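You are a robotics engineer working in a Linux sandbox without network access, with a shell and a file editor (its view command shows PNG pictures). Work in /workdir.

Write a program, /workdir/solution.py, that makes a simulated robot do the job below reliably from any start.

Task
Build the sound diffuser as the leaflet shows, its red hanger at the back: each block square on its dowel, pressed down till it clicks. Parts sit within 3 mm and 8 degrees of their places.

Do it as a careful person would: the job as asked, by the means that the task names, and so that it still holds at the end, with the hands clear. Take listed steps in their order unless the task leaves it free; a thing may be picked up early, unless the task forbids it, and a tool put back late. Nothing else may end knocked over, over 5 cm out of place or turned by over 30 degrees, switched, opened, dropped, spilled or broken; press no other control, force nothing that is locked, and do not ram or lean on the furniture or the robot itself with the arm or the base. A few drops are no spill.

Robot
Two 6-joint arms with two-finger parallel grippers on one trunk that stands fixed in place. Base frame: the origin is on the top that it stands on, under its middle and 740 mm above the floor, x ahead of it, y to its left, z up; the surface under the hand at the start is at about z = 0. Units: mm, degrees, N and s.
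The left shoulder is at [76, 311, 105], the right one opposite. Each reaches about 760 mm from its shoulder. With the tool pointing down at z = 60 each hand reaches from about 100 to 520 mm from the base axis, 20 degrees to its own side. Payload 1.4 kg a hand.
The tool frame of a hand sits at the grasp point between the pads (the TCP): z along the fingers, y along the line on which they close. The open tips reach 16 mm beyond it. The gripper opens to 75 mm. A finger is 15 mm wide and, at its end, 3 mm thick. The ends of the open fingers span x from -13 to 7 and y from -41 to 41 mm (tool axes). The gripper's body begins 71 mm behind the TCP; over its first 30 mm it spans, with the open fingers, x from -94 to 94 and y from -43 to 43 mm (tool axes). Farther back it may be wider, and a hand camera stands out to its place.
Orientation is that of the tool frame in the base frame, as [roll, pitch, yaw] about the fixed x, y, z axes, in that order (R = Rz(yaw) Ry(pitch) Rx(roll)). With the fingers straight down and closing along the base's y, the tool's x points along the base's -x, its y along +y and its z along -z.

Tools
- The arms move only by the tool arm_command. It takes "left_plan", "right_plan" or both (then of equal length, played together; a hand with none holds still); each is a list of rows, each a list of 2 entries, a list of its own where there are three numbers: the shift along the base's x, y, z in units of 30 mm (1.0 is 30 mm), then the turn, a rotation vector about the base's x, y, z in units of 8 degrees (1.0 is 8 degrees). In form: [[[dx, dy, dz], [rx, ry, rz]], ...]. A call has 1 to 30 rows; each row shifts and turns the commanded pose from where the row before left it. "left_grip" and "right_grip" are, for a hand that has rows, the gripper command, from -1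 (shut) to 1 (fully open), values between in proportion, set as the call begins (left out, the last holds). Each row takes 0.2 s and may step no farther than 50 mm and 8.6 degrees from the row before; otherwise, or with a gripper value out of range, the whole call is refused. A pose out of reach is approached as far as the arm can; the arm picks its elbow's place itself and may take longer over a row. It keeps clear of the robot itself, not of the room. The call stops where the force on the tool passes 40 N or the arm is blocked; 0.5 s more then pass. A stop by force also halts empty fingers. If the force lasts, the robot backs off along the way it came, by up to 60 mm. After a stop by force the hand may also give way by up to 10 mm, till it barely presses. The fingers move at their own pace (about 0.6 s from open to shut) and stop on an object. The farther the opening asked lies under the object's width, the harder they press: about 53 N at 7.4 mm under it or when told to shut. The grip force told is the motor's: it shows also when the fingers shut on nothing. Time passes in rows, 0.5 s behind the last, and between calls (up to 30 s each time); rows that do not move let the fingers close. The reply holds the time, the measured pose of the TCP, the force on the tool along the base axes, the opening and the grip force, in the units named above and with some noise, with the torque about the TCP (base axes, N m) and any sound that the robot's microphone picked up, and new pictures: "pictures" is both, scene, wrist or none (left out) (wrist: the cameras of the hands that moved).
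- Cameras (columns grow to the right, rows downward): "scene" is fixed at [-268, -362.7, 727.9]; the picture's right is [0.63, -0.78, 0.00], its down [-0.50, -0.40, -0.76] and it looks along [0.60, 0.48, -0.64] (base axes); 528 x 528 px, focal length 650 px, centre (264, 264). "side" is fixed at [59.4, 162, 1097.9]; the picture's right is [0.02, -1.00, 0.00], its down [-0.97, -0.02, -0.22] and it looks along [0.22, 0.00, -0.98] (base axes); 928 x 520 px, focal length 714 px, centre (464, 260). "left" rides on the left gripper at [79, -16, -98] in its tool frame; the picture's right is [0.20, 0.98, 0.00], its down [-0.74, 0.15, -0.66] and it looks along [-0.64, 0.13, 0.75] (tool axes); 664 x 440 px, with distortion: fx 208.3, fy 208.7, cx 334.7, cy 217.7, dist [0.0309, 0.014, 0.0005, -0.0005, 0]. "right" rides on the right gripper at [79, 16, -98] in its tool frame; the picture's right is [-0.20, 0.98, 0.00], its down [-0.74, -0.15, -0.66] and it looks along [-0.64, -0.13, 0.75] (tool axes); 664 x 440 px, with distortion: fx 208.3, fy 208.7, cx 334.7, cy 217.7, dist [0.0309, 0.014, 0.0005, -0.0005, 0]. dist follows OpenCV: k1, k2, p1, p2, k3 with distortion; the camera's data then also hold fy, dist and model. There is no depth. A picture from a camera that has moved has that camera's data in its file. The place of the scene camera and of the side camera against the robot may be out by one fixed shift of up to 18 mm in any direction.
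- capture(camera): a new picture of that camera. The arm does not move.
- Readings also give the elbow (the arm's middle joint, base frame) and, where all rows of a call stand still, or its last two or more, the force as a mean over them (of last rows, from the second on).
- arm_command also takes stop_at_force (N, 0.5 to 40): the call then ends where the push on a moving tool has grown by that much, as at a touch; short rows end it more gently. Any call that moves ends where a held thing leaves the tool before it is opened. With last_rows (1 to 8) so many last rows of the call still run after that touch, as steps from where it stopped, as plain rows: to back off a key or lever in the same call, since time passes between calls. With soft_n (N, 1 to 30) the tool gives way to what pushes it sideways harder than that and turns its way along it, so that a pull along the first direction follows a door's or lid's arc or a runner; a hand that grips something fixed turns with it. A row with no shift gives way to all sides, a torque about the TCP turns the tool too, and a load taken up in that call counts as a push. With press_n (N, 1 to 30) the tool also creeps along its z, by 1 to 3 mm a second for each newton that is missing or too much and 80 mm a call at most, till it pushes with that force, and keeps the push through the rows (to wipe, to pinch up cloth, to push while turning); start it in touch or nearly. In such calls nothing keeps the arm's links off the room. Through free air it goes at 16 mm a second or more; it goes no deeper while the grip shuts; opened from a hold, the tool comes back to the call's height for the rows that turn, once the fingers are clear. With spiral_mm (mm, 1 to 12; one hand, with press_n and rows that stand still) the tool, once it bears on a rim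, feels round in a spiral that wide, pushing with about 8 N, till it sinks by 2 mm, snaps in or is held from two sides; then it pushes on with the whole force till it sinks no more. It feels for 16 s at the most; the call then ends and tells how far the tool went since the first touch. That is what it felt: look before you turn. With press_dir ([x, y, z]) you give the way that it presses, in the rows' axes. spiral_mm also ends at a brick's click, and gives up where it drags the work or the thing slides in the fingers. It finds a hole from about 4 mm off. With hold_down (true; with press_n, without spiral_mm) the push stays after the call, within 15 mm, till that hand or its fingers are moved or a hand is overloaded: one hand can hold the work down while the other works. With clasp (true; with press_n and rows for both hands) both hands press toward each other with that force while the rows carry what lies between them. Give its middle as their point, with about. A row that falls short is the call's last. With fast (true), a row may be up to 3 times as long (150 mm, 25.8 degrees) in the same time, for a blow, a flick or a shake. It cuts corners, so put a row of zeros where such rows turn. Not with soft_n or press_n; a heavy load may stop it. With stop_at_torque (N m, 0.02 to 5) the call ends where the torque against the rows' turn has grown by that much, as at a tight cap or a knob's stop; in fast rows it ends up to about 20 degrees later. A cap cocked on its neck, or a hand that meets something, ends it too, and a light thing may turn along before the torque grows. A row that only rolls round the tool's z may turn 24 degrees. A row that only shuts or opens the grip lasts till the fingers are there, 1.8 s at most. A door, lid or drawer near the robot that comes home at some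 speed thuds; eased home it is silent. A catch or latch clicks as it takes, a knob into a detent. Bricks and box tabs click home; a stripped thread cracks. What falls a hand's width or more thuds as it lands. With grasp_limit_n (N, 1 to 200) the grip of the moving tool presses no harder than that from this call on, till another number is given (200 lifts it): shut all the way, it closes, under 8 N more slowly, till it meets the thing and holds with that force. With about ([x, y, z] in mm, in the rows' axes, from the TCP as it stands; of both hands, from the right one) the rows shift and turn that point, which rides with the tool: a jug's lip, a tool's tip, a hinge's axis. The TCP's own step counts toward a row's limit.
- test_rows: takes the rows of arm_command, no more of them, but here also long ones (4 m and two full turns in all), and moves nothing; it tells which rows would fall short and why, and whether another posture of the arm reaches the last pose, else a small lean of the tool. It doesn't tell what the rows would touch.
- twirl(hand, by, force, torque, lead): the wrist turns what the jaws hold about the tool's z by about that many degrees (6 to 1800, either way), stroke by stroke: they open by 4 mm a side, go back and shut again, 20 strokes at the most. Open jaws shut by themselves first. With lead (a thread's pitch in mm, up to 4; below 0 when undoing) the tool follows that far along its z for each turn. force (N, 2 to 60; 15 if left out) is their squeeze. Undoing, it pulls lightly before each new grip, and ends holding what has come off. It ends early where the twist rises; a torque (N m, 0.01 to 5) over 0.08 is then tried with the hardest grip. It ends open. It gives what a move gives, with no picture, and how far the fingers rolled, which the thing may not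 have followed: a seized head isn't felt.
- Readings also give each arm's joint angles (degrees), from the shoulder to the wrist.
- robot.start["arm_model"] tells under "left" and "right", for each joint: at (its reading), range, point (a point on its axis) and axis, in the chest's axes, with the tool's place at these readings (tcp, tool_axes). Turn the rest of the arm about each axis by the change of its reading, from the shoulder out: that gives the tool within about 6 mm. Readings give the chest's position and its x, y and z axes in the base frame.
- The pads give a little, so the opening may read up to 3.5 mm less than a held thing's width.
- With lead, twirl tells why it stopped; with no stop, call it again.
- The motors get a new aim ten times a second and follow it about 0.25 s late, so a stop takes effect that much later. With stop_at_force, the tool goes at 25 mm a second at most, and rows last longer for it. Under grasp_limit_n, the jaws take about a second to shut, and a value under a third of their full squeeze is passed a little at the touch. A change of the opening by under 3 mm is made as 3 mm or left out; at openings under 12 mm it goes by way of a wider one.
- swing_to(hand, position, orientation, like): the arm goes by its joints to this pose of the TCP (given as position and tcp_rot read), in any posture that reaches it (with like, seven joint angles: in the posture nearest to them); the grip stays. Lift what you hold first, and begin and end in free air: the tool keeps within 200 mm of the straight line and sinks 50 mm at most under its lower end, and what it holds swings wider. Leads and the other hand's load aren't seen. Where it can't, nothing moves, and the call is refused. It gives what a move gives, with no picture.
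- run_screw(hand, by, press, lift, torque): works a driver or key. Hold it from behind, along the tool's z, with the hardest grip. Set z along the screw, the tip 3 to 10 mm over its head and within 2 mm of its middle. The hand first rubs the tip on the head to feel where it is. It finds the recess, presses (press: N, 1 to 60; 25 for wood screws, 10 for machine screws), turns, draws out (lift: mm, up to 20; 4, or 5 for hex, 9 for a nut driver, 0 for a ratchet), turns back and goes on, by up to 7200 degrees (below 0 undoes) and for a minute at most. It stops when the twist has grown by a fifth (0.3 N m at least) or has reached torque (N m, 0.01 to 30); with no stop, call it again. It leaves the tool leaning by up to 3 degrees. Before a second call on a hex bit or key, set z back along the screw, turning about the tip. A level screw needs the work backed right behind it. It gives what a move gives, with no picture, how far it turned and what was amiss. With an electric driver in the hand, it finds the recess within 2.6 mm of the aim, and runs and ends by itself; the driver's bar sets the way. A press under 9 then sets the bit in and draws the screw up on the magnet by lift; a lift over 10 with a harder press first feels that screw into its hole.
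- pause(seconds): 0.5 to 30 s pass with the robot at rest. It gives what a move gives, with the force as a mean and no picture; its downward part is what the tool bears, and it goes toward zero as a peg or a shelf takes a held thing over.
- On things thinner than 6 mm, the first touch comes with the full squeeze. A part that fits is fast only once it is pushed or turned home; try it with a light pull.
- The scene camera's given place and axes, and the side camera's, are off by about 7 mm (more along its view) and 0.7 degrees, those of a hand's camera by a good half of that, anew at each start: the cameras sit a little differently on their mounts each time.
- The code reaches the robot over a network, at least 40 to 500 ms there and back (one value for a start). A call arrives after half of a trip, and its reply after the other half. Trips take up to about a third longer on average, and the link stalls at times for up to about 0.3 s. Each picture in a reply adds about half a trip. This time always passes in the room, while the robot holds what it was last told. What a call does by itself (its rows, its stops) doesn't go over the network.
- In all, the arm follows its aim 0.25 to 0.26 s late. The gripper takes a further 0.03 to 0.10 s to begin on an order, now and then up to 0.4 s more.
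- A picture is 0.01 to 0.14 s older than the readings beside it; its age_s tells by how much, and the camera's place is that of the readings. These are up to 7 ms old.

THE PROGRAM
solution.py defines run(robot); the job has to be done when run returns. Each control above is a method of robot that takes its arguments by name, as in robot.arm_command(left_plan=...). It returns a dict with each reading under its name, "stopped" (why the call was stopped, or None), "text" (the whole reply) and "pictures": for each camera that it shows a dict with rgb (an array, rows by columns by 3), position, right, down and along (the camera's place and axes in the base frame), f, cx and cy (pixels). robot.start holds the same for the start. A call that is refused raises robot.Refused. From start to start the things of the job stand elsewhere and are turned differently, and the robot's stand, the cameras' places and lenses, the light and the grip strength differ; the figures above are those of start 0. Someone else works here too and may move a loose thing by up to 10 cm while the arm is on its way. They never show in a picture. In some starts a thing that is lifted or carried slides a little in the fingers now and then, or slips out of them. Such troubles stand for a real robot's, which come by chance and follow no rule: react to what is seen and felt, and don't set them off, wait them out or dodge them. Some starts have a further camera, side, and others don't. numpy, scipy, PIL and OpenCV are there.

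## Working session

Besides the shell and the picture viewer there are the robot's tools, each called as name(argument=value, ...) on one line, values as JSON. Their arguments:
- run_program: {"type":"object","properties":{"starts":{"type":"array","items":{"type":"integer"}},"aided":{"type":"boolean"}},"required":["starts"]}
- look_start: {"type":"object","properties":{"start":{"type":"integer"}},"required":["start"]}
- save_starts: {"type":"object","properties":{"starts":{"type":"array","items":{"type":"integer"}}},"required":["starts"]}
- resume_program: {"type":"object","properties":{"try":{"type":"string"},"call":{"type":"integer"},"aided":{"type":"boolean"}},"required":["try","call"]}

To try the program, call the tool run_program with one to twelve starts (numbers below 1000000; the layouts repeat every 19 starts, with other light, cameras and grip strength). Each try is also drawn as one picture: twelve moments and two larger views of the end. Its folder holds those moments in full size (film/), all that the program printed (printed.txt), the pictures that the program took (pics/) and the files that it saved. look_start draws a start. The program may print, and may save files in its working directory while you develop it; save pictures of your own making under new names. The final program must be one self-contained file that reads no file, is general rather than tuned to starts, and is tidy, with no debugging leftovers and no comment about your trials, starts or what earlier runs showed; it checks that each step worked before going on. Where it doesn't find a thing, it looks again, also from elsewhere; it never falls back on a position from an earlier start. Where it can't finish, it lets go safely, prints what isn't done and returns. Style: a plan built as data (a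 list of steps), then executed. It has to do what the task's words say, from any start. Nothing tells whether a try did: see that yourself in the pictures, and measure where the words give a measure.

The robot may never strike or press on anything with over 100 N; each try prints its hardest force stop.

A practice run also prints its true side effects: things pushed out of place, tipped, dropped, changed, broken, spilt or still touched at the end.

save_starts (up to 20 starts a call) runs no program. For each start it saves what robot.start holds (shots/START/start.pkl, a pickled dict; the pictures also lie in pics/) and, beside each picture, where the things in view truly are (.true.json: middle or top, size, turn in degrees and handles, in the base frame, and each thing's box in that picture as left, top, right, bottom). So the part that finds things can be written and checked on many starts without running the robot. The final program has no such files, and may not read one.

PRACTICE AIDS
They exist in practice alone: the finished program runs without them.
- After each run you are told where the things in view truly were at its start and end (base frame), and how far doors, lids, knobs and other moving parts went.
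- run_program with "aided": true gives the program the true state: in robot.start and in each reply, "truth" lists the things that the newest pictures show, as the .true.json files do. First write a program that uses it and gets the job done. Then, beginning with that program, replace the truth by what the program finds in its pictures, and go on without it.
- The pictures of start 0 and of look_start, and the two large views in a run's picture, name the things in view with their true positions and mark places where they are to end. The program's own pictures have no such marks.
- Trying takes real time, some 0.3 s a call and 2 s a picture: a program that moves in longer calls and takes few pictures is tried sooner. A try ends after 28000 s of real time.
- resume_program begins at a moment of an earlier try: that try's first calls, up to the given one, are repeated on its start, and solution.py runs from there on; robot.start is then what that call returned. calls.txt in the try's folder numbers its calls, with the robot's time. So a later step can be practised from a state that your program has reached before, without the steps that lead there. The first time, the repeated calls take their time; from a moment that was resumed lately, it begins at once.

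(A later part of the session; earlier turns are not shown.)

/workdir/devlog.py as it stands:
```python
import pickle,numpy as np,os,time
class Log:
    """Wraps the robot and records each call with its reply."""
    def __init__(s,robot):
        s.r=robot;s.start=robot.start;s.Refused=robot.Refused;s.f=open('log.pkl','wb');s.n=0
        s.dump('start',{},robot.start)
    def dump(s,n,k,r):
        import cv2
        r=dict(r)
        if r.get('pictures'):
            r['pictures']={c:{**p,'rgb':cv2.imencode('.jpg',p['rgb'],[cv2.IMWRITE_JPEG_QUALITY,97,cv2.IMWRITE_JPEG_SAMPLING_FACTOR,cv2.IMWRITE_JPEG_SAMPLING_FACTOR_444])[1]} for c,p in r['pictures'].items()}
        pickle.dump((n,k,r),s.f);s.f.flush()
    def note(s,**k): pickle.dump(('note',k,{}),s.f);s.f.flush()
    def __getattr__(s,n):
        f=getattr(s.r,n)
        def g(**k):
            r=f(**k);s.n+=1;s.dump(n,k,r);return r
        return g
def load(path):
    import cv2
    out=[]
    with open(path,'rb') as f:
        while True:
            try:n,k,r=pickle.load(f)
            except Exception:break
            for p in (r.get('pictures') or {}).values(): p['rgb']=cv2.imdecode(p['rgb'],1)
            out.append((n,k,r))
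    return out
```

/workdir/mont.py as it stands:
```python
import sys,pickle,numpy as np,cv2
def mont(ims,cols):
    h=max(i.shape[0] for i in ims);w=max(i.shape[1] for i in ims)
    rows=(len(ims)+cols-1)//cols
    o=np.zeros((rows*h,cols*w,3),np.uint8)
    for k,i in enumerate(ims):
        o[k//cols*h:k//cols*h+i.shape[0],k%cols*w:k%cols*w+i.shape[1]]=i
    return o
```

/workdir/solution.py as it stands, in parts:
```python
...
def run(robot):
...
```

View /workdir/tmp/a.png

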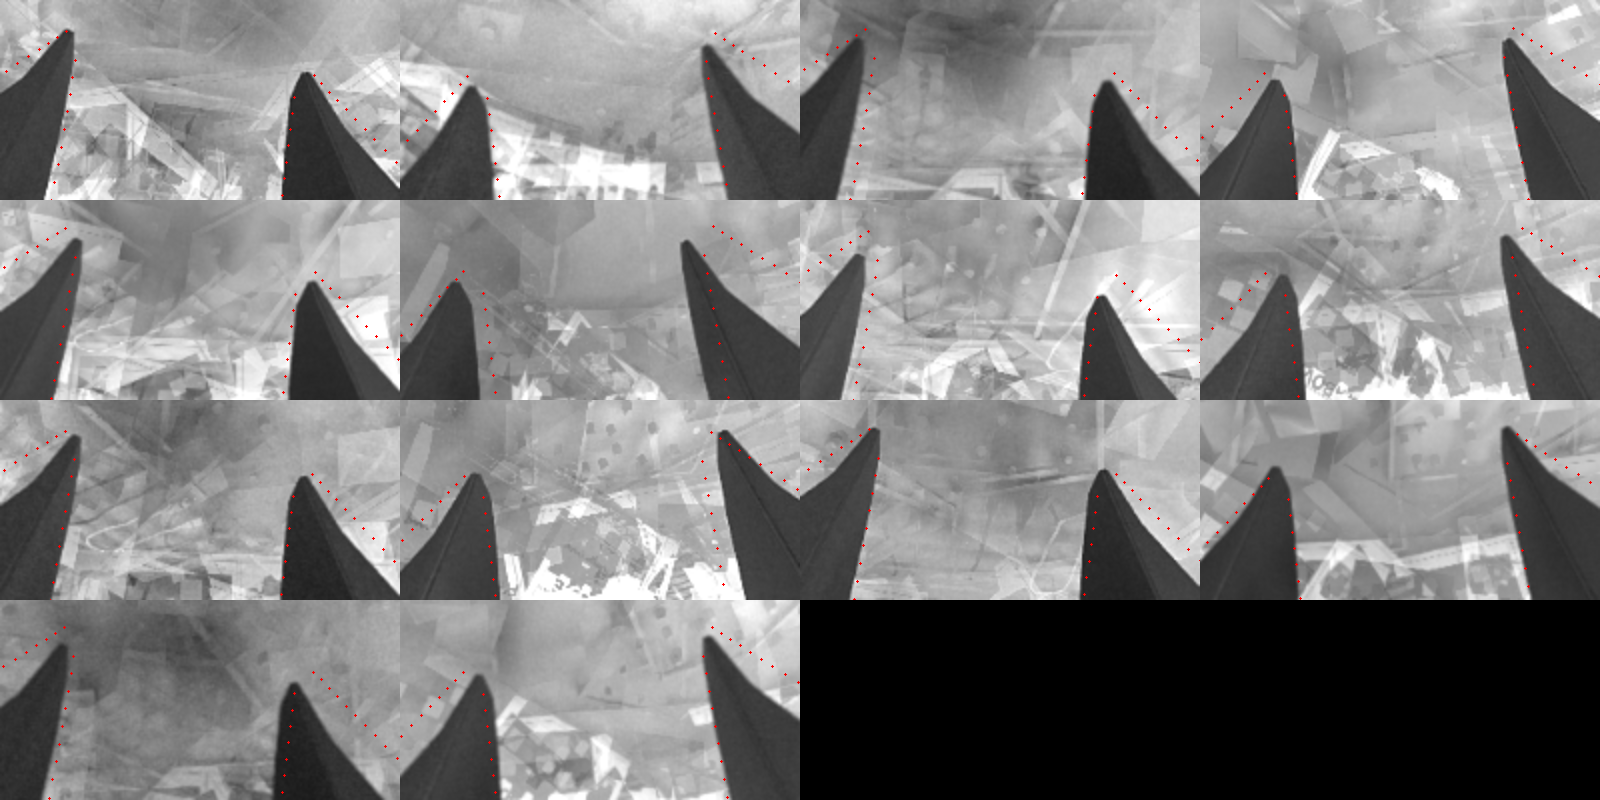

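```bash
cd /workdir; mkdir -p src; cat > src/1_geometry.py <<'E'
"""Builds the sound diffuser: turns the panel's hanger to the back, then sets the blocks on their
dowels in the leaflet's order.

The hands' cameras do all the seeing. One filter fits the outlines of the panel and the blocks to
each picture and so learns both where the things are and how far each arm is from its readings.
Lengths are in mm, angles in degrees, poses are 4 x 4 matrices in the base frame.
"""
import itertools
from functools import lru_cache

import cv2
import numpy as np
from scipy.spatial.transform import Rotation

# ---------------------------------------------------------------------------------- the product

HEIGHT = {"cream": 30.0, "orange": 50.0, "blue": 70.0, "brown": 90.0}
WIDTH = 40.0
LEAFLET = (  # seen from above, the hanger beyond the first row
    ("blue", "cream", "brown", "orange", "blue", "cream"),
    ("orange", "brown", "cream", "blue", "cream", "brown"),
    ("brown", "cream", "blue", "orange", "brown", "orange"),
)
PITCH = 42.0
PANEL_HALF = np.array([133.0, 70.0])  # its own axes: x along the rows, y toward the hanger
FLOOR, RIM_TOP, RIM_WIDTH, DOWEL_TOP, DOWEL_RADIUS = 10.0, 14.0, 5.9, 21.5, 3.5
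HANGER = np.array([[-22.0, 70.0, 0.0], [22.0, 98.0, 4.0]])
SLOTS = tuple(itertools.product(range(3), range(6)))


def slot_place(slot):
    return np.array([(slot[1] - 2.5) * PITCH, (1 - slot[0]) * PITCH, 0.0])


# ------------------------------------------------------------------------------------- geometry

X, Y, Z = np.eye(3)
CORNERS = np.array(list(itertools.product((-1.0, 1.0), repeat=3)))


def rigid(p=(0, 0, 0), R=np.eye(3)):
    p, R = np.asarray(p, float), np.asarray(R, float)
    T = np.zeros(np.broadcast_shapes(p.shape[:-1], R.shape[:-2]) + (4, 4))
    T[..., :3, :3], T[..., :3, 3], T[..., 3, 3] = R, p, 1
    return T


def spin(axis, angle):
    """Rotation about the x (0), y (1) or z (2) axis."""
    a = np.radians(np.asarray(angle, float))
    i, j = (axis + 1) % 3, (axis + 2) % 3
    R = np.zeros(a.shape + (3, 3))
    R[..., axis, axis] = 1
    R[..., i, i] = R[..., j, j] = np.cos(a)
    R[..., j, i], R[..., i, j] = np.sin(a), -np.sin(a)
    return R


def turn(vector):
    return Rotation.from_rotvec(vector, degrees=True).as_matrix()


def rotvec(R):
    return Rotation.from_matrix(R).as_rotvec(degrees=True)


def flip(M):
    return np.swapaxes(M, -1, -2)


def inv(T):
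    R = flip(T[..., :3, :3])
    return rigid(-(R @ T[..., :3, 3, None])[..., 0], R)


def apply(T, points):
    return points @ flip(T[..., :3, :3]) + (T[..., None, :3, 3] if T.ndim > 2 else T[:3, 3])


def about(twist, centre):
    """The motion that turns by twist[3:] about centre and shifts by twist[:3]."""
    R = turn(twist[..., 3:])
    return rigid(centre - R @ centre + twist[..., :3], R)


def norm(v):
    return np.linalg.norm(v, axis=-1)


def gap(A, B):
    """The shift and turn that lead from pose A to pose B."""
    return np.concatenate([B[..., :3, 3] - A[..., :3, 3], rotvec(B[..., :3, :3] @ flip(A[..., :3, :3]))], -1)


def heading(T):
    return np.degrees(np.arctan2(T[1, 0], T[0, 0]))


def wrap(angle, period=360):
    return (angle + period / 2) % period - period / 2


def box_distance(points, pose, half):
    """Signed distance of points from a box."""
    d = np.abs((points - pose[:3, 3]) @ pose[:3, :3]) - half
    return norm(np.maximum(d, 0)) + np.minimum(d.max(-1), 0)


# ------------------------------------------------------------------------------------- the arms

HANDS = ("left", "right")
SIDE = {"left": 1, "right": -1}
BASE = {hand: np.array([60.0, 300.0 * SIDE[hand], 105.0]) for hand in HANDS}
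LINKS = np.array([[0, 0, 0], [20, 0, 0], [0, 0, 264], [245, 0, 60], [74, 0, 0], [0, 0, 0.0]])
AXES = (2, 1, 1, 1, 2, 0)
FLANGE = rigid((166.3, 0, -44), spin(1, 90))
LIMITS = np.array([[-145, 145], [-88, 118], [-88, 85], [-88, 88], [-88, 88], [-118, 118.0]])
MOUNT = {"left": rigid((78.7, -16.1, -98), turn((-34.3, -28.0, 74.7))),
         "right": rigid((78.7, 16.3, -98), turn((-29.5, -36.2, 96.8)))}
OPEN = 75.0


def tool_pose(p, yaw=0.0, tilt=0.0, roll=0.0):
    """Fingers down, closing across the direction yaw and pointing that way by tilt."""
    return rigid(p, spin(2, yaw) @ spin(1, 180 - np.asarray(tilt, float)) @ spin(0, roll))


def frames(hand, q):
    """The frames of the six joints and of the tool."""
    T, chain = rigid(BASE[hand]), []
    for i, axis in enumerate(AXES):
        T = T @ rigid(LINKS[i], spin(axis, q[..., i]))
        chain.append(T)
    return chain + [T @ FLANGE]


def fk(hand, q):
    return frames(hand, q)[-1]


def ik(hand, T):
    """Joint angles for tool poses, elbow up; NaN out of reach."""
    F = T @ inv(FLANGE)
    w = F[..., :3, 3] - BASE[hand]
    swing = np.arctan2(w[..., 1], w[..., 0])
    R = spin(2, -np.degrees(swing)) @ F[..., :3, :3]
    pitch = np.arctan2(-R[..., 2, 0], R[..., 0, 0])
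    upper, fore, wrist = norm(LINKS[2:5])
    r = norm(w[..., :2]) - LINKS[1, 0] - wrist * np.cos(pitch)
    z = w[..., 2] + wrist * np.sin(pitch)
    d = np.hypot(r, z)
    with np.errstate(invalid="ignore"):
        shoulder = np.arctan2(r, z) - np.arccos((upper ** 2 + d ** 2 - fore ** 2) / (2 * upper * d))
        elbow = np.arccos((d ** 2 - upper ** 2 - fore ** 2) / (2 * upper * fore))
    elbow = elbow - np.arctan2(LINKS[3, 0], LINKS[3, 2])
    return np.degrees(np.stack([swing, shoulder, elbow, pitch - shoulder - elbow,
                                np.arcsin(np.clip(R[..., 1, 0], -1, 1)),
                                np.arctan2(-R[..., 1, 2], R[..., 1, 1])], -1))


def slack(q):
    """How far the joints are from their ends."""
    return np.nan_to_num(np.minimum(q - LIMITS[:, 0], LIMITS[:, 1] - q).min(-1), nan=-99.0)


def joint_twists(hand, q, centre):
    """Shift of centre and turn of the tool for one degree of each joint (6 x 6)."""
    chain = frames(hand, q)
    axes = np.array([T[:3, axis] for T, axis in zip(chain, AXES)])
    points = np.array([T[:3, 3] for T in chain[:6]])
    return np.hstack([np.radians(np.cross(axes, centre - points)), axes]).T


def finger_points(width):
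    """Points on both fingers (2 x n x 3): triangular plates that thicken toward the hand."""
    points = []
    for z, far, thick in ((16, -2, 3), (9, -9, 4.5), (2, -16, 6.5), (-6, -24, 10), (-16, -34, 15),
                          (-28, -48, 21), (-40, -67, 27), (-50, -92, 31), (-70, -92, 31)):
        for x in np.linspace(8, far, 2 + int((8 - far) / 14)):
            points += [(x, width / 2, z), (x, width / 2 + thick, z)]
    return np.array([points, points]) * np.array([[[1, 1, 1]], [[1, -1, 1]]])


E
cat > src/2_pictures.py <<'E'
# ------------------------------------------------------------------------------------- pictures

# Each material's shades as Gaussians over log green, log red/green and log green/blue, taken
# against the table top: weight, mean, and the upper triangle of the inverse covariance's root.
SHADES = (
#SHADES
)
MATERIALS = tuple(dict.fromkeys(shade[0] for shade in SHADES))


def tones(rgb):
    r, g, b = cv2.split(np.log(cv2.GaussianBlur(rgb.astype(np.float32), (0, 0), 0.8) + 2))
    return np.dstack([g, r - g, g - b])


def table_tone(tone, before=None):
    """The tone of the lit table top, the least red of the bright and nearly grey things in view."""
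    t = tone[:260:3, ::3].reshape(-1, 3)
    t = t[(t[:, 0] > 3.6) & (t[:, 1] > -0.25) & (t[:, 1] < 0.22) & (t[:, 2] > 0.02) & (t[:, 2] < 0.5)]
    if before is not None:
        t = t[(abs(t[:, 1] - before[1]) < 0.07) & (abs(t[:, 0] - before[0]) < 0.7)]
        if len(t) < 1500:
            return before
    t = t[abs(t[:, 1] - np.percentile(t[:, 1], 25)) < 0.04]
    return np.median(t[t[:, 0] >= np.median(t[:, 0])], axis=0)


def classify(tone):
    """For each material, how likely each pixel shows it."""
    odds = {name: 0 for name in MATERIALS}
    for name, weight, mean, root in SHADES:
        U = np.zeros((3, 3), np.float32)
        U[np.triu_indices(3)] = root
        d = cv2.transform(tone, np.c_[U, -U @ np.float32(mean)])
        odds[name] = odds[name] + weight * U.diagonal().prod() * (1 + cv2.transform(d * d, np.ones((1, 3))) / 8) ** -5.5
    total = sum(odds.values()) + 0.002
    return {name: (value / total).astype(np.float32) for name, value in odds.items()}


def sample(image, pixels):
    """The image's values at any array of pixel positions; 0 outside it."""
    flat = pixels.reshape(-1, 2)
    grid = np.zeros((len(flat) // 1000 + 1, 1000, 2), np.float32)
    grid.reshape(-1, 2)[:len(flat)] = flat
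    values = cv2.remap(image, grid, None, cv2.INTER_LINEAR)
    return values.reshape((-1,) + image.shape[2:])[:len(flat)].reshape(pixels.shape[:-1] + image.shape[2:])


class View:
    """A picture from a hand's camera, with the joint readings and opening that go with it."""

    def __init__(self, picture, hand, q, width, white):
        self.hand, self.q, self.width = hand, q, width
        self.focal = np.float32([picture["f"], picture["fy"]])
        self.centre = np.float32([picture["cx"], picture["cy"]])
        self.lens = [float(k) for k in picture["dist"]]
        self.image = cv2.GaussianBlur(picture["rgb"].astype(np.float32), (0, 0), 0.6)
        tone = tones(picture["rgb"])
        self.white = table_tone(tone, white)
        self.shows = classify(tone - self.white)
        self.pose = self.clear = None
        self.blurs = {}

    def place(self, tool, mount):
        """Sets the camera's pose and masks out the gripper."""
        self.pose = tool @ mount
        mask = np.zeros(self.image.shape[:2], np.uint8)
        body = np.array([[x, y, z] for x in (12, -90) for y in (-50, 50) for z in (-66, -135)], float)
        for part in (*finger_points(self.width), body):
            fill(mask, self.pixels(apply(inv(mount), part)))
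        mask[[0, -1]] = mask[:, [0, -1]] = 1
        self.clear = 1 - cv2.dilate(mask, np.ones((7, 7), np.uint8)).astype(np.float32)

    def pixels(self, points):
        """Where points given in the camera's frame show."""
        k1, k2, p1, p2, k3 = self.lens
        depth = np.maximum(points[..., 2], 1)
        x, y = points[..., 0] / depth, points[..., 1] / depth
        r = np.minimum(x * x + y * y, 6)
        k = 1 + r * (k1 + r * (k2 + r * k3))
        bent = np.stack([x * k + 2 * p1 * x * y + p2 * (r + 2 * x * x),
                         y * k + p1 * (r + 2 * y * y) + 2 * p2 * x * y], -1)
        return np.clip(bent * self.focal + self.centre, -3000, 3000)

    def project(self, points):
        return self.pixels((points - self.pose[:3, 3]) @ self.pose[:3, :3])

    def sees(self, points):
        return sample(self.clear, self.project(points)) > 0.99

    def blurred(self, material, sigma):
        key = material, 2 ** round(np.log2(max(sigma, 1)))
        if key not in self.blurs:
            self.blurs[key] = cv2.GaussianBlur(self.shows[material], (0, 0), key[1])
        return self.blurs[key]


def fill(mask, pixels):
    cv2.fillConvexPoly(mask, cv2.convexHull(np.round(pixels).astype(np.int32)), 1)


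# Edges are rows of: a point, the normals of the two faces that meet there, material, kind.
SOLID, BRIGHT = 0, 1  # the edge of a box; the border of a lit patch within the same material


def edge_rows(points, first, second, material, kind=SOLID):
    rows = np.zeros((len(points), 11))
    rows[:, :3], rows[:, 3:6], rows[:, 6:9], rows[:, 9:] = points, first, second, (MATERIALS.index(material), kind)
    return rows


def box_edges(half, material, spacing):
    rows = []
    for along, s, t in itertools.product(range(3), (-1, 1), (-1, 1)):
        d, first, second = np.roll(np.eye(3), -along, axis=0) * [[1], [s], [t]]
        count = max(2, round(2 * half[along] / spacing))
        steps = ((np.arange(count) + 0.5) / count * 2 - 1)[:, None]
        rows.append(edge_rows((first + second + d * steps) * half, first, second, material))
    return np.vstack(rows)


def moved_edges(T, edges):
    R = T[:3, :3]
    return np.hstack([apply(T, edges[:, :3]), edges[:, 3:6] @ R.T, edges[:, 6:9] @ R.T, edges[:, 9:]])


def block_half(colour):
    return np.array([WIDTH, WIDTH, HEIGHT[colour]]) / 2


@lru_cache(None)
def block_edges(colour, spacing=5.0):
    return box_edges(block_half(colour), colour, spacing)


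@lru_cache(None)
def panel_edges():
    board = np.r_[PANEL_HALF, RIM_TOP / 2]
    inner = box_edges(board - (RIM_WIDTH, RIM_WIDTH, 0), "wood", 6.0)
    inner = inner[inner[:, 2] > RIM_TOP / 2 - 0.1]
    inner[:, 3:9] *= (-1, -1, 1, -1, -1, 1)
    inner[:, 10] = BRIGHT
    rows = [moved_edges(rigid(Z * RIM_TOP / 2), np.vstack([box_edges(board, "wood", 6.0), inner]))]
    hanger = moved_edges(rigid(HANGER.mean(0)), box_edges((HANGER[1] - HANGER[0]) / 2, "red", 12.0))
    rows.append(hanger[hanger[:, 1] > HANGER[0, 1] + 1])
    ring = spin(2, np.arange(0, 360, 60)) @ X
    for slot in SLOTS:
        rows.append(edge_rows(slot_place(slot) + ring * DOWEL_RADIUS + Z * DOWEL_TOP, ring, Z, "wood", BRIGHT))
    return np.vstack(rows)


def hidden(points, eye, boxes):
    """Which points lie behind one of the boxes."""
    result = np.zeros(len(points), bool)
    for pose, half in boxes:
        start = (points - pose[:3, 3]) @ pose[:3, :3]
        ray = (eye - points) @ pose[:3, :3] + 1e-9
        a, b = (half - 0.3 - start) / ray, (0.3 - half - start) / ray
        enter, leave = np.minimum(a, b).max(1), np.maximum(a, b).min(1)
        result |= (enter < leave) & (leave > 0) & (enter < 1)
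    return result


def visible_edges(view, edges, boxes):
    """The edge points that the view shows, and which of them lie on an outline."""
    sight = view.pose[:3, 3] - edges[:, :3]
    sight /= norm(sight)[:, None]
    first, second = (sight * edges[:, 3:6]).sum(1), (sight * edges[:, 6:9]).sum(1)
    keep = (np.maximum(first, second) > 0) & view.sees(edges[:, :3])
    keep &= (edges[:, 10] == BRIGHT) | (np.minimum(first, second) < 0) | (np.minimum(first, second) > 0.15)
    keep[keep] = ~hidden(edges[keep, :3], view.pose[:3, 3], boxes)
    return edges[keep], ((first * second < 0) & (edges[:, 10] == SOLID))[keep]


def match_edges(view, edges, outline, reach):
    """Searches across each edge point; gives the pixel offset, its gradient in space, and the match's worth."""
    points, out = edges[:, :3], edges[:, 3:6] + edges[:, 6:9]
    here = view.project(points)
    slope = np.stack([view.project(points + axis * 0.1) - here for axis in (X, Y, Z)], -1) * 10
    along = (slope @ np.cross(edges[:, 3:6], edges[:, 6:9])[..., None])[..., 0]
    along /= norm(along)[:, None] + 1e-9
    across = along[:, ::-1] * (1, -1)
    gradient = (across[:, None] @ slope)[:, 0]
    bright = edges[:, 10] == BRIGHT
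    sign = np.sign((gradient * np.where(bright[:, None], edges[:, 3:6] + edges[:, 6:9] - Z, out)).sum(1))[:, None]
    across, gradient = across * sign, gradient * sign
    steps = np.arange(-reach - 2.5, reach + 2.6, 0.5)
    line = here[:, None] + across[:, None] * steps[:, None]
    colour = sum(sample(view.image, line + along[:, None] * k) for k in (-1.2, 0, 1.2)) / 3
    own = np.zeros(line.shape[:2], np.float32)
    for index in np.unique(edges[:, 9]).astype(int):
        rows = edges[:, 9] == index
        own[rows] = sample(view.shows[MATERIALS[index]], line[rows])
    change = colour[:, 5:-3] - colour[:, 3:-5]
    level = colour[:, 4:-4] + 8
    light = change.mean(-1)
    hue = norm(change - level * (light / level.mean(-1))[..., None])
    strength = np.where(bright[:, None], np.maximum(-light, 0), np.hypot(light, 2 * hue))
    inside, outside = own[:, :-8], own[:, 8:]
    fitting = np.where(outline[:, None], inside * (1.15 - outside), inside * (outside + 0.05))
    contrast = strength / level.mean(-1)
    worth = (fitting * contrast ** 2 / (contrast ** 2 + 0.06 ** 2))[:, 1:-1]
    before, peak, after = strength[:, :-2], strength[:, 1:-1], strength[:, 2:]
    worth = worth * (peak >= before) * (peak > after)
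    offset = steps[5:-5] + 0.25 * (before - after) / np.minimum(before - 2 * peak + after, -1e-6)
    best = np.arange(len(edges)), np.argmax(worth * np.exp(-(steps[5:-5] / reach) ** 2), 1)
    worth = np.minimum(worth[best], 1)
    return np.where(worth > 0, offset[best], 0), gradient, worth


def outline_contrast(view, edges, motions, depth):
    """For each motion of an outline, how well it parts its material from the rest."""
    total = np.zeros(len(motions))
    to_camera = (inv(view.pose) @ motions).astype(np.float32)
    scale = view.focal[0] / np.median(norm(edges[:, :3] - view.pose[:3, 3]))
    for index in np.unique(edges[:, 9]).astype(int):
        rows = edges[edges[:, 9] == index].astype(np.float32)
        out = (rows[:, 3:6] + rows[:, 6:9]) * depth
        inner, outer = (view.pixels(apply(to_camera, rows[:, :3] + s * out)) for s in (-1, 1))
        shows = view.blurred(MATERIALS[index], 0.5 * depth * scale)
        total += ((sample(shows, inner) - sample(shows, outer) - 0.2) * sample(view.clear, inner)
                  * sample(view.clear, outer)).sum(1)
    return total


def seek(outlines, centre, covariance, rng, tries=300):
    """The twist about centre that lays outlines (pairs of view and edges) best on their pictures."""
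    root = np.linalg.cholesky(covariance + 1e-6 * np.eye(6))
    points = np.vstack([edges[:, :3] for _, edges in outlines])
    spread = np.sqrt(np.trace(covariance[:3, :3]) / 3) + np.radians(
        np.sqrt(np.trace(covariance[3:, 3:]) / 3)) * np.median(norm(points - centre))
    mean, shape = np.zeros(6), np.eye(6)
    for _ in range(int(np.clip(4 + 2.2 * np.log2(spread), 4, 14))):
        draws = mean + rng.normal(size=(tries, 6)) @ np.linalg.cholesky(shape).T
        draws[0] = mean
        motions = about(draws @ root.T, centre)
        depth = np.clip(spread * 0.8, 2, 10)
        score = sum(outline_contrast(view, edges[::1 + len(edges) // 250], motions, depth) for view, edges in outlines)
        best = draws[np.argsort(0.15 * norm(draws) ** 2 - score)[:tries // 12]]
        mean, shape = best.mean(0), 0.35 * shape + 0.65 * np.cov(best.T)
        spread *= 0.75
    return root @ mean


def finger_tips(views):
    """Pixels of the two open fingertips: what stays dark through all these views."""
    grey = np.percentile([view.image[140:260, 220:460].mean(-1) for view in views], 80, axis=0)
    tips = []
    for u, v in views[0].pixels(apply(inv(MOUNT[views[0].hand]), FINGER_TIPS)) - (220, 140):
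        left, top = max(int(u) - 18, 0), max(int(v) - 18, 0)
        patch = cv2.resize(grey[top:int(v) + 26, left:int(u) + 18], None, fx=4, fy=4)
        dark = patch < (np.percentile(patch, 4) + np.median(patch[:50])) / 2
        count, labels, stats, _ = cv2.connectedComponentsWithStats(dark.astype(np.uint8))
        if count < 2:
            return None
        rows, columns = np.nonzero(labels == 1 + stats[1:, cv2.CC_STAT_AREA].argmax())
        tips.append((np.array([columns[rows < rows.min() + 6].mean(), rows.min()]) - 1.5) / 4 + (left + 220, top + 140))
    return np.array(tips)


E
cat > src/3_world.py <<'E'
# ------------------------------------------------------------------------------- what is where

FINGER_TIPS = np.array([[7.0, 38.8, 16.0], [7.0, -38.8, 16.0]])
WORK_AREA = np.array([[110.0, -470.0], [560.0, 790.0]])
ARM_DOUBT = [1.0, 1.5, 1.5, 1.5, 1.5, 1.5] + [3.0] * 3 + [0.4] * 3  # joint offsets, camera mount
PLAY = [0.15, 0.12, 0.15, 0.2, 0.2, 0.2]  # what changes in the joints from one pose to the next


class Thing:
    """The panel or a block. A block's z runs from its hole to its top."""

    def __init__(self, colour, index):
        self.colour, self.span = colour, slice(index, index + 6)
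        self.pose = None  # in the base frame; in the tool's frame while a hand holds it
        self.hand = self.slot = None
        self.sure = 0.0  # the evidence that the hole is at -z
        self.misses = 0


def lever(point, axes, centre):
    """Turns a twist about point, given in axes, into a twist about centre in the base frame."""
    M = np.kron(np.eye(2), axes)
    M[:3, 3:] = np.radians(np.cross(axes.T, centre - point)).T
    return M


class World:
    """A Kalman filter over the arms' errors and the poses of the panel and the blocks."""

    def __init__(self):
        self.panel = Thing("wood", 36)
        colours = [colour for row in LEAFLET for colour in row]
        self.blocks = [Thing(colour, 42 + 6 * i) for i, colour in enumerate(colours)]
        self.arm = {hand: 18 * i for i, hand in enumerate(HANDS)}
        self.errors = {hand: np.zeros(18) for hand in HANDS}
        self.cov = np.diag(np.square((ARM_DOUBT + PLAY) * 2 + [1.0] * 114))
        self.rng = np.random.default_rng(0)

    def offset(self, hand):
        return self.errors[hand][:6] + self.errors[hand][12:]

    def tool(self, hand, q):
        return fk(hand, q + self.offset(hand))

    def mount(self, hand):
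        return about(self.errors[hand][6:12], MOUNT[hand][:3, 3]) @ MOUNT[hand]

    def place_view(self, view):
        view.place(self.tool(view.hand, view.q), self.mount(view.hand))

    def loose(self):
        return [b for b in self.blocks if b.pose is not None and b.slot is None and b.hand is None]

    def missing(self):
        return [b for b in self.blocks if b.pose is None and b.slot is None]

    def seated(self):
        return {b.slot: b for b in self.blocks if b.slot is not None}

    def seat(self, slot):
        """A block's pose on the panel, in the panel's frame."""
        return rigid(slot_place(slot) + Z * (FLOOR + HEIGHT[LEAFLET[slot[0]][slot[1]]] / 2))

    def located(self, thing, view):
        return self.tool(view.hand, view.q) @ thing.pose if thing.hand else thing.pose

    def panel_boxes(self, pose):
        return [(pose @ rigid(Z * FLOOR / 2), np.r_[PANEL_HALF, FLOOR / 2])] + [
            (pose @ self.seat(slot), block_half(b.colour)) for slot, b in self.seated().items()]

    def boxes(self, view):
        """All that may hide something from the view."""
        boxes = [] if self.panel.pose is None else self.panel_boxes(self.panel.pose)
        blocks = self.loose() + [b for b in self.blocks if b.hand == view.hand]
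        return boxes + [(self.located(b, view), block_half(b.colour)) for b in blocks]

    def shape(self, thing):
        if thing is not self.panel:
            return block_edges(thing.colour)
        return np.vstack([panel_edges()] + [moved_edges(self.seat(slot), block_edges(b.colour, 8.0))
                                            for slot, b in self.seated().items()])

    def shown(self, view, thing):
        edges = moved_edges(self.located(thing, view), self.shape(thing))
        return visible_edges(view, edges, self.boxes(view))

    def reset(self, thing, pose, doubt):
        """Gives a thing a new pose that owes nothing to earlier pictures."""
        thing.pose, thing.misses = pose, 0
        self.restart(thing.span, doubt)

    def restart(self, span, doubt):
        self.cov[span], self.cov[:, span] = 0, 0
        self.cov[span, span] = np.diag(np.square(doubt))

    def loosen(self, thing, doubt):
        self.cov[thing.span, thing.span] += np.diag(np.square(doubt))

    def forget_play(self, hand):
        self.errors[hand][12:] = 0
        self.restart(slice(self.arm[hand] + 12, self.arm[hand] + 18), PLAY)

    def shift(self, step):
        for hand, start in self.arm.items():
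            self.errors[hand] += step[start:start + 18]
        for thing in [self.panel] + self.blocks:
            if thing.pose is not None:
                thing.pose = about(step[thing.span], thing.pose[:3, 3]) @ thing.pose

    def sensitivity(self, view, thing, centre):
        """How the thing (None: the room) twists about centre, against the camera, with each unknown."""
        S, start = np.zeros((6, len(self.cov))), self.arm[view.hand]
        axes = self.tool(view.hand, view.q)[:3, :3]
        S[:, start + 6:start + 12] = -lever(view.pose[:3, 3], axes, centre)
        if thing is not None:
            S[:, thing.span] = lever(self.located(thing, view)[:3, 3], axes if thing.hand else np.eye(3), centre)
        if thing is None or not thing.hand:
            joints = joint_twists(view.hand, view.q + self.offset(view.hand), centre)
            S[:, start:start + 6] = S[:, start + 12:start + 18] = -joints
        return S

    def constrain(self, H, residual, sigma):
        gain = self.cov @ H.T @ np.linalg.inv(H @ self.cov @ H.T + np.diag(np.square(sigma)))
        self.shift(gain @ residual)
        self.cov = self.cov - gain @ H @ self.cov

    def learn_mount(self, views):
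        """Ties the camera's place on the hand to where it sees the fingertips."""
        view, seen = views[0], finger_tips(views)

        def tips(error):
            mount = about(error, MOUNT[view.hand][:3, 3]) @ MOUNT[view.hand]
            return view.pixels(apply(inv(mount), FINGER_TIPS)).ravel()

        error, start = self.errors[view.hand][6:12], self.arm[view.hand] + 6
        if seen is None or abs(norm(seen[0] - seen[1]) / norm(np.subtract(*tips(error).reshape(2, 2))) - 1) > 0.12:
            return
        H = np.zeros((4, len(self.cov)))
        H[:, start:start + 6] = np.transpose([tips(error + e) - tips(error) for e in np.eye(6)])
        self.constrain(H, seen.ravel() - tips(error), [0.8] * 4)

    def coarse_step(self, view, things, whose):
        """A wide search for the twist of things, ascribed to one of them or (None) to the camera."""
        self.place_view(view)
        edges = [e[outline] for e, outline in (self.shown(view, thing) for thing in things)]
        if sum(map(len, edges)) < 12:
            return np.zeros(len(self.cov))
        edges = np.vstack(edges)
        centre = np.median(edges[:, :3], axis=0)
        S = self.sensitivity(view, whose, centre)
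        spread = S @ self.cov @ S.T + 1e-3 * np.eye(6)
        step = self.cov @ S.T @ np.linalg.solve(spread, seek([(view, edges)], centre, 2 * spread, self.rng))
        self.shift(step)
        return step

    def absorb(self, view, things, sought=()):
        """Fits things to the view and takes in what it tells; the sought ones may be farther off."""
        self.forget_play(view.hand)
        step = np.zeros(len(self.cov))
        steady = [t for t in things if t not in sought and not t.hand]
        if steady:
            step += self.coarse_step(view, steady, None)
        for thing in sought:
            step += self.coarse_step(view, [thing], thing)
        for reach in (4.0, 3.0, 2.0, 2.0):
            self.place_view(view)
            A, b = np.zeros_like(self.cov), np.zeros(len(step))
            for thing in things:
                edges, outline = self.shown(view, thing)
                if len(edges) < 6:
                    continue
                offset, gradient, worth = match_edges(view, edges, outline, reach)
                centre = edges[:, :3].mean(0)
                J = np.hstack([gradient, np.radians(np.cross(edges[:, :3] - centre, gradient))])
                weight = worth / (1 + (offset * 3 / reach) ** 2) / np.maximum(1, 0.8 * norm(gradient)) ** 2
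                S = self.sensitivity(view, thing, centre)
                A += S.T @ (J.T * weight) @ J @ S
                b += S.T @ (J.T * weight) @ offset
            posterior = np.linalg.solve(np.eye(len(step)) + self.cov @ A, self.cov)
            better = posterior @ (b + A @ step)
            self.shift(better - step)
            step = better
        self.cov = (posterior + posterior.T) / 2
        self.place_view(view)

    def agreement(self, view, thing):
        """How many points of the thing's outline the view should show, and the share that it does."""
        edges, outline = self.shown(view, thing)
        if outline.sum() < 6:
            return 0, 0.0
        offset, _, worth = match_edges(view, edges[outline], outline[outline], 2.0)
        return int(outline.sum()), float(np.mean((abs(offset) < 1.3) & (worth > 0.08)))

    def panel_guesses(self, views, count=4):
        """Poses at which the views show a board of the panel's size with a red hanger."""
        cell = 4.0
        xs, ys = (np.arange(low - 150, high + 150, cell) for low, high in WORK_AREA.T)
        grid = np.stack([*np.meshgrid(xs, ys), np.full((len(ys), len(xs)), FLOOR)], -1)
        pixels = [view.project(grid) for view in views]
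        seen = [sample(view.clear, p) * np.exp(-(norm(grid - view.pose[:3, 3]) / 330) ** 4) for view, p in zip(views, pixels)]
        top = {m: (sum(sample(v.shows[m], p) * s for v, p, s in zip(views, pixels, seen))
                   / (sum(seen) + 0.02)).astype(np.float32) for m in MATERIALS}
        solid = top["wood"] + bool(self.seated()) * sum(top[colour] for colour in HEIGHT)
        offsets = np.stack(np.meshgrid(*[np.arange(-44, 45) * cell] * 2), -1)
        scores = []
        yaws = np.arange(0, 360, 6)
        for yaw in yaws:
            local = offsets @ spin(2, yaw)[:2, :2]
            edge = (abs(local) - PANEL_HALF).max(-1)
            hanger = (abs(local - HANGER.mean(0)[:2]) < (34, 22)).all(-1)
            parts = ((solid - top["table"], edge < -4), (top["table"] - solid, (edge > 6) & (edge < 24)),
                     (2 * top["red"], hanger))
            scores.append(sum(cv2.filter2D(image, -1, (part / part.sum()).astype(np.float32)) for image, part in parts))
        scores, guesses = np.array(scores), []
        for _ in range(count):
            k, j, i = np.unravel_index(scores.argmax(), scores.shape)
            guesses.append(rigid((xs[i], ys[j], 0), spin(2, yaws[k])))
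            scores[abs(wrap(yaws - yaws[k])) < 30, max(j - 10, 0):j + 11, max(i - 10, 0):i + 11] = -9
        return guesses

    def trial(self, view, thing):
        """Tries to fit the thing to the view; gives its agreement and the state that would result."""
        before = self.state()
        self.absorb(view, [thing], [thing])
        result = self.agreement(view, thing), self.state()
        self.restore(before)
        return result

    def state(self):
        things = [self.panel] + self.blocks
        return self.cov.copy(), {hand: e.copy() for hand, e in self.errors.items()}, [t.pose for t in things]

    def restore(self, state):
        self.cov, self.errors = state[0].copy(), {hand: e.copy() for hand, e in state[1].items()}
        for thing, pose in zip([self.panel] + self.blocks, state[2]):
            thing.pose = pose

    def lock_on(self, views, tries=3):
        """The best fit of the panel among the views nearest to it, as its worth and its state."""
        def size(view):
            self.place_view(view)
            edges, outline = self.shown(view, self.panel)
            return (1 / norm(edges[outline, :3] - view.pose[:3, 3])).sum()

        results = [self.trial(view, self.panel) for view in sorted(views, key=size, reverse=True)[:tries]]
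        return max(((share * min(count / 80, 1), state) for (count, share), state in results), key=lambda r: r[0])

    def find_panel(self, views):
        for view in views:
            self.place_view(view)
        results = []
        for guess in self.panel_guesses(views):
            self.reset(self.panel, guess, [12, 12, 0.1, 0.03, 0.03, 4])
            worth, state = self.lock_on(views, 2)
            before = self.state()
            self.restore(state)
            results.append((worth * min(1, 0.4 + self.hanger_seen(views)), state))
            self.restore(before)
            if results[-1][0] > 0.75:
                break
        worth, state = max(results, key=lambda r: r[0])
        if worth < 0.55:
            self.panel.pose = None
            return False
        self.restore(state)
        return True

    def hanger_seen(self, views):
        """The share of red where the hanger should show; 1 if it is nowhere in sight."""
        points = apply(self.panel.pose, HANGER.mean(0) + np.array([[x, y, 2] for x in (-13, 13) for y in (0, 7)]))
        shares = []
        for view in views:
            self.place_view(view)
            if (view.sees(points) & ~hidden(points, view.pose[:3, 3], self.boxes(view))).all():
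                shares.append(sample(view.shows["red"], view.project(points)).mean())
        return max(shares, default=1.0)

    def calibrate(self, views):
        """Learns an arm's errors from its views of the panel, the nearest first."""
        worth, state = self.lock_on(views)
        if worth < 0.5:
            return False
        self.restore(state)
        for view in sorted(views, key=lambda v: norm(v.pose[:2, 3] - self.panel.pose[:2, 3])):
            (count, share), state = self.trial(view, self.panel)
            if count > 40 and share > 0.6:
                self.restore(state)
        return True


E
cat > shades.py <<'E'
import numpy as np
def g(name,w,m,sd,slope=(0,0)):
    A=np.diag(sd).astype(float);A[1,0]=slope[0]*sd[0];A[2,0]=slope[1]*sd[0]
    U=np.linalg.cholesky(np.linalg.inv(A@A.T)).T
    return (name,w,tuple(m),tuple(round(float(x),1) for x in U[np.triu_indices(3)]))
S=[g('table',1,(-.2,0,.03),(.35,.025,.04),(-.03,-.15)),g('paper',.5,(.3,.1,-.04),(.3,.02,.04)),g('cream',.5,(.2,.145,.12),(.35,.025,.05),(-.04,-.15)),
g('wood',1,(-.1,.32,.35),(.35,.035,.09),(-.08,-.3)),g('wood',.2,(-1.1,.45,.7),(.4,.07,.25)),g('brown',.5,(-1.2,.42,.2),(.4,.06,.12),(-.15,-.25)),g('orange',.5,(-.6,.68,.8),(.45,.08,.35)),g('blue',.5,(-.6,-.42,-.42),(.45,.12,.1)),
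g('red',.2,(-1.5,1.3,.15),(.45,.25,.2)),g('dark',1,(-1.3,.1,0),(.5,.06,.12))]
open('src/shades.txt','w').write(''.join(f'    {s!r},\n'.replace("'",'"') for s in S))
E
python3 shades.py
cat > build.py <<'E'
import glob
s=''.join(open(f).read() for f in sorted(glob.glob('/workdir/src/[0-9]*.py'))).replace('#SHADES\n',open('/workdir/src/shades.txt').read())
open('/workdir/core.py','w').write(s.rstrip()+'\n')
E
cat > dv.py <<'E'
import subprocess;subprocess.run(['python3','/workdir/build.py'])
from core import *
from devlog import load
from mont import mont
import glob,time,sys,pickle
np.set_printoptions(precision=1,suppress=True,linewidth=200)
def read_pose(r,h): return rigid(r[h+'_position'],Rotation.from_euler('xyz',r[h+'_tcp_rot'],degrees=True).as_matrix())
def views_of(L,n=16):
    V=[];white={}
    for _,k,r in L[1:]:
        for h,p in r.get('pictures',{}).items():
            if h in HANDS and len(V)<n:
                v=View(p,h,ik(h,read_pose(r,h)),r[h+'_gripper_width'],white.get(h));white[h]=v.white;v.rgb=p['rgb'];V.append(v)
    return V
def overlay(w,v,things=None,s=1,gain=1.4):
    im=cv2.resize(np.clip(v.image[:,:,::-1]*gain*(.7+.3*v.clear[...,None]),0,255).astype('u1'),None,fx=s,fy=s)
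    for t in things or [w.panel]+w.loose()+[b for b in w.blocks if b.hand==v.hand]:
        if t.pose is None:continue
        e,o=w.shown(v,t)
        for u,k in zip(v.project(e[:,:3]),o):cv2.circle(im,tuple(np.round((u+.5)*s-.5).astype(int)),int(s>1),(255,255,0) if k else (255,0,255),-1)
    return im
PAL=dict(table=(90,140,90),paper=(255,255,255),cream=(150,240,250),wood=(70,140,190),brown=(30,40,100),orange=(0,110,255),blue=(230,120,30),red=(200,0,255),dark=(60,60,60))
def classes(v): return sum(v.shows[m][...,None]*np.array(PAL.get(m,(0,0,0))) for m in MATERIALS).astype('u1')
E
cat > t9.py <<'E'
from dv import *
ims=[]
for f in sorted(glob.glob('runs/00[78]_*/log.pkl')):
    L=load(f);t=time.time();V=views_of(L);w=World();t1=time.time()
    Vs={h:[v for v in V if v.hand==h] for h in HANDS}
    print(f,'white',np.array([v.white[0] for v in V])*10)
    for h in HANDS:w.learn_mount(Vs[h])
    print(' mount',w.errors['left'][6:12],w.errors['right'][6:12])
    ok=w.find_panel(Vs['left']);t2=time.time();c=[w.calibrate(Vs[h]) for h in HANDS] if ok else None
    P=[t for t in L[0][2]['truth'] if 'panel' in t['name']][0]
    if ok:print(' ',c,apply(w.panel.pose,Y*14),round(heading(w.panel.pose),1),P['centre'],P['yaw'],w.errors['left'][:12],w.errors['right'][:12],round(t1-t,1),round(t2-t1,1),round(time.time()-t2,1))
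    for v in V:w.place_view(v)
    ims+=[overlay(w,V[5])[:300],classes(V[2])[:300],overlay(w,V[14])[:300]]
cv2.imwrite('tmp/a.png',mont(ims,3))
E
python3 t9.py
```

```text
runs/007_start0/log.pkl white [47.2 46.4 45.7 45.2 47.  46.7 45.3 45.  45.4 47.  46.5 46.6 47.  46.6 47.4 46.2]
 mount [-1.9  2.5  6.1 -0.1  0.1 -0. ] [ 1.4 -0.2 -0.1 -0.   0.   0. ]
  [True, True] [293.2 183.6   0. ] -90.8 [294.0, 184.0, 14.0] -90.0 [-1.   0.2  0.4 -0.7  1.2  1.1 -2.2  2.6  6.9 -0.1 -0.1  0. ] [-0.5  0.2  0.9  1.2 -1.4  3.2  1.   0.   0.3  0.   0.1  0.2] 0.4 0.8 0.7
runs/008_start1/log.pkl white [49.  47.8 46.8 47.2 49.5 47.9 47.7 45.9 45.2 45.5 44.7 45.7 47.6 45.9 49.5 47.8]
 mount [ 0.7 -1.4  1.1  0.1  0.1 -0.1] [ 1.   5.8 -0.4 -0.3  0.  -0.1]
  [True, True] [260.7 279.5   0. ] -179.7 [266.0, 280.0, 14.0] -179.0 [-0.5 -0.2  0.8  0.5  0.7 -1.1  0.3 -1.   1.7  0.3  0.  -0.1] [ 0.5 -0.4  1.1  1.8 -0.5 -2.1  2.7  6.2 -0.2 -0.  -0.6 -0.2] 0.5 0.8 0.7
runs/008_start14/log.pkl white [49.9 48.3 47.8 47.4 49.6 49.1 48.3 47.3 45.4 46.2 45.1 49.2 47.8 48.2 49.  46.9]
 mount [ 3.4  2.2  6.1 -0.   0.3 -0.1] [ 3.7 -0.5 -5.7  0.1  0.   0. ]
  [True, True] [303.9 105.6   0. ] 172.8 [304.0, 106.0, 14.0] 173.0 [-1.1  0.3  0.2 -0.2  2.  -1.8  3.7  2.2  7.6 -0.  -0.3 -0.3] [ 0.3  0.3  0.6 -0.2 -1.3  1.5  5.2 -0.2 -5.6  0.1 -0.5 -0.1] 0.3 0.8 0.7
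runs/008_start16/log.pkl white [48.8 46.4 46.6 45.  47.  47.3 45.8 46.1 45.  46.6 44.9 46.5 48.3 46.3 49.3 47.9]
 mount [ 2.1 -0.3 -2.9  0.   0.  -0. ] [-3.2 -3.5  4.2  0.1 -0.  -0. ]
  [True, True] [297.8 194.6   0. ] -1.7 [300.0, 187.0, 14.0] -4.0 [ 2.6  0.2  0.5  1.3 -1.5 -1.3  1.7 -0.4 -2.4 -0.  -0.  -0.2] [ 1.9 -0.5  1.2 -4.1 -0.1  1.6  0.7 -2.5  4.5  0.5 -1.3 -0.1] 0.3 0.7 0.7
runs/008_start4/log.pkl white [48.4 46.8 47.2 45.4 48.8 48.  46.6 45.4 43.5 46.1 44.6 47.  46.6 46.6 49.1 46.7]
 mount [ 0.5  0.2 -3.9 -0.1 -0.1 -0. ] [-0.5 -0.4 -3.6  0.1 -0.1 -0.1]
  [True, True] [258.1 116.2   0. ] -172.4 [270.0, 113.0, 14.0] -172.0 [-1.   0.4  0.5  2.3  1.9  3.9  1.1  0.1 -3.6 -0.2 -0.3  0.1] [ 0.9 -0.1  1.9  1.2 -0.5 -1.4  2.6  0.6 -4.4  0.5 -0.9 -0.4] 0.3 0.7 0.7
runs/008_start7/log.pkl white [46.1 45.1 43.8 45.6 46.4 45.7 45.4 44.4 45.2 47.5 46.9 47.8 48.6 48.  49.7 48. ]
 mount [ 3.8  2.5 -0.7 -0.1  0.1 -0.1] [ 2.2 -0.6 -2.9  0.1  0.  -0.1]
  [True, True] [285.  196.2   0. ] 30.4 [288.0, 189.0, 14.0] 30.0 [ 0.6  0.3  0.4  0.7  0.2  5.8  4.2  2.3  0.4 -0.4 -0.3  0.2] [ 2.2  0.6  0.1 -1.5 -2.8 -0.6  5.   0.2 -2.6  0.5 -0.9 -0.3] 0.3 0.7 0.7
```

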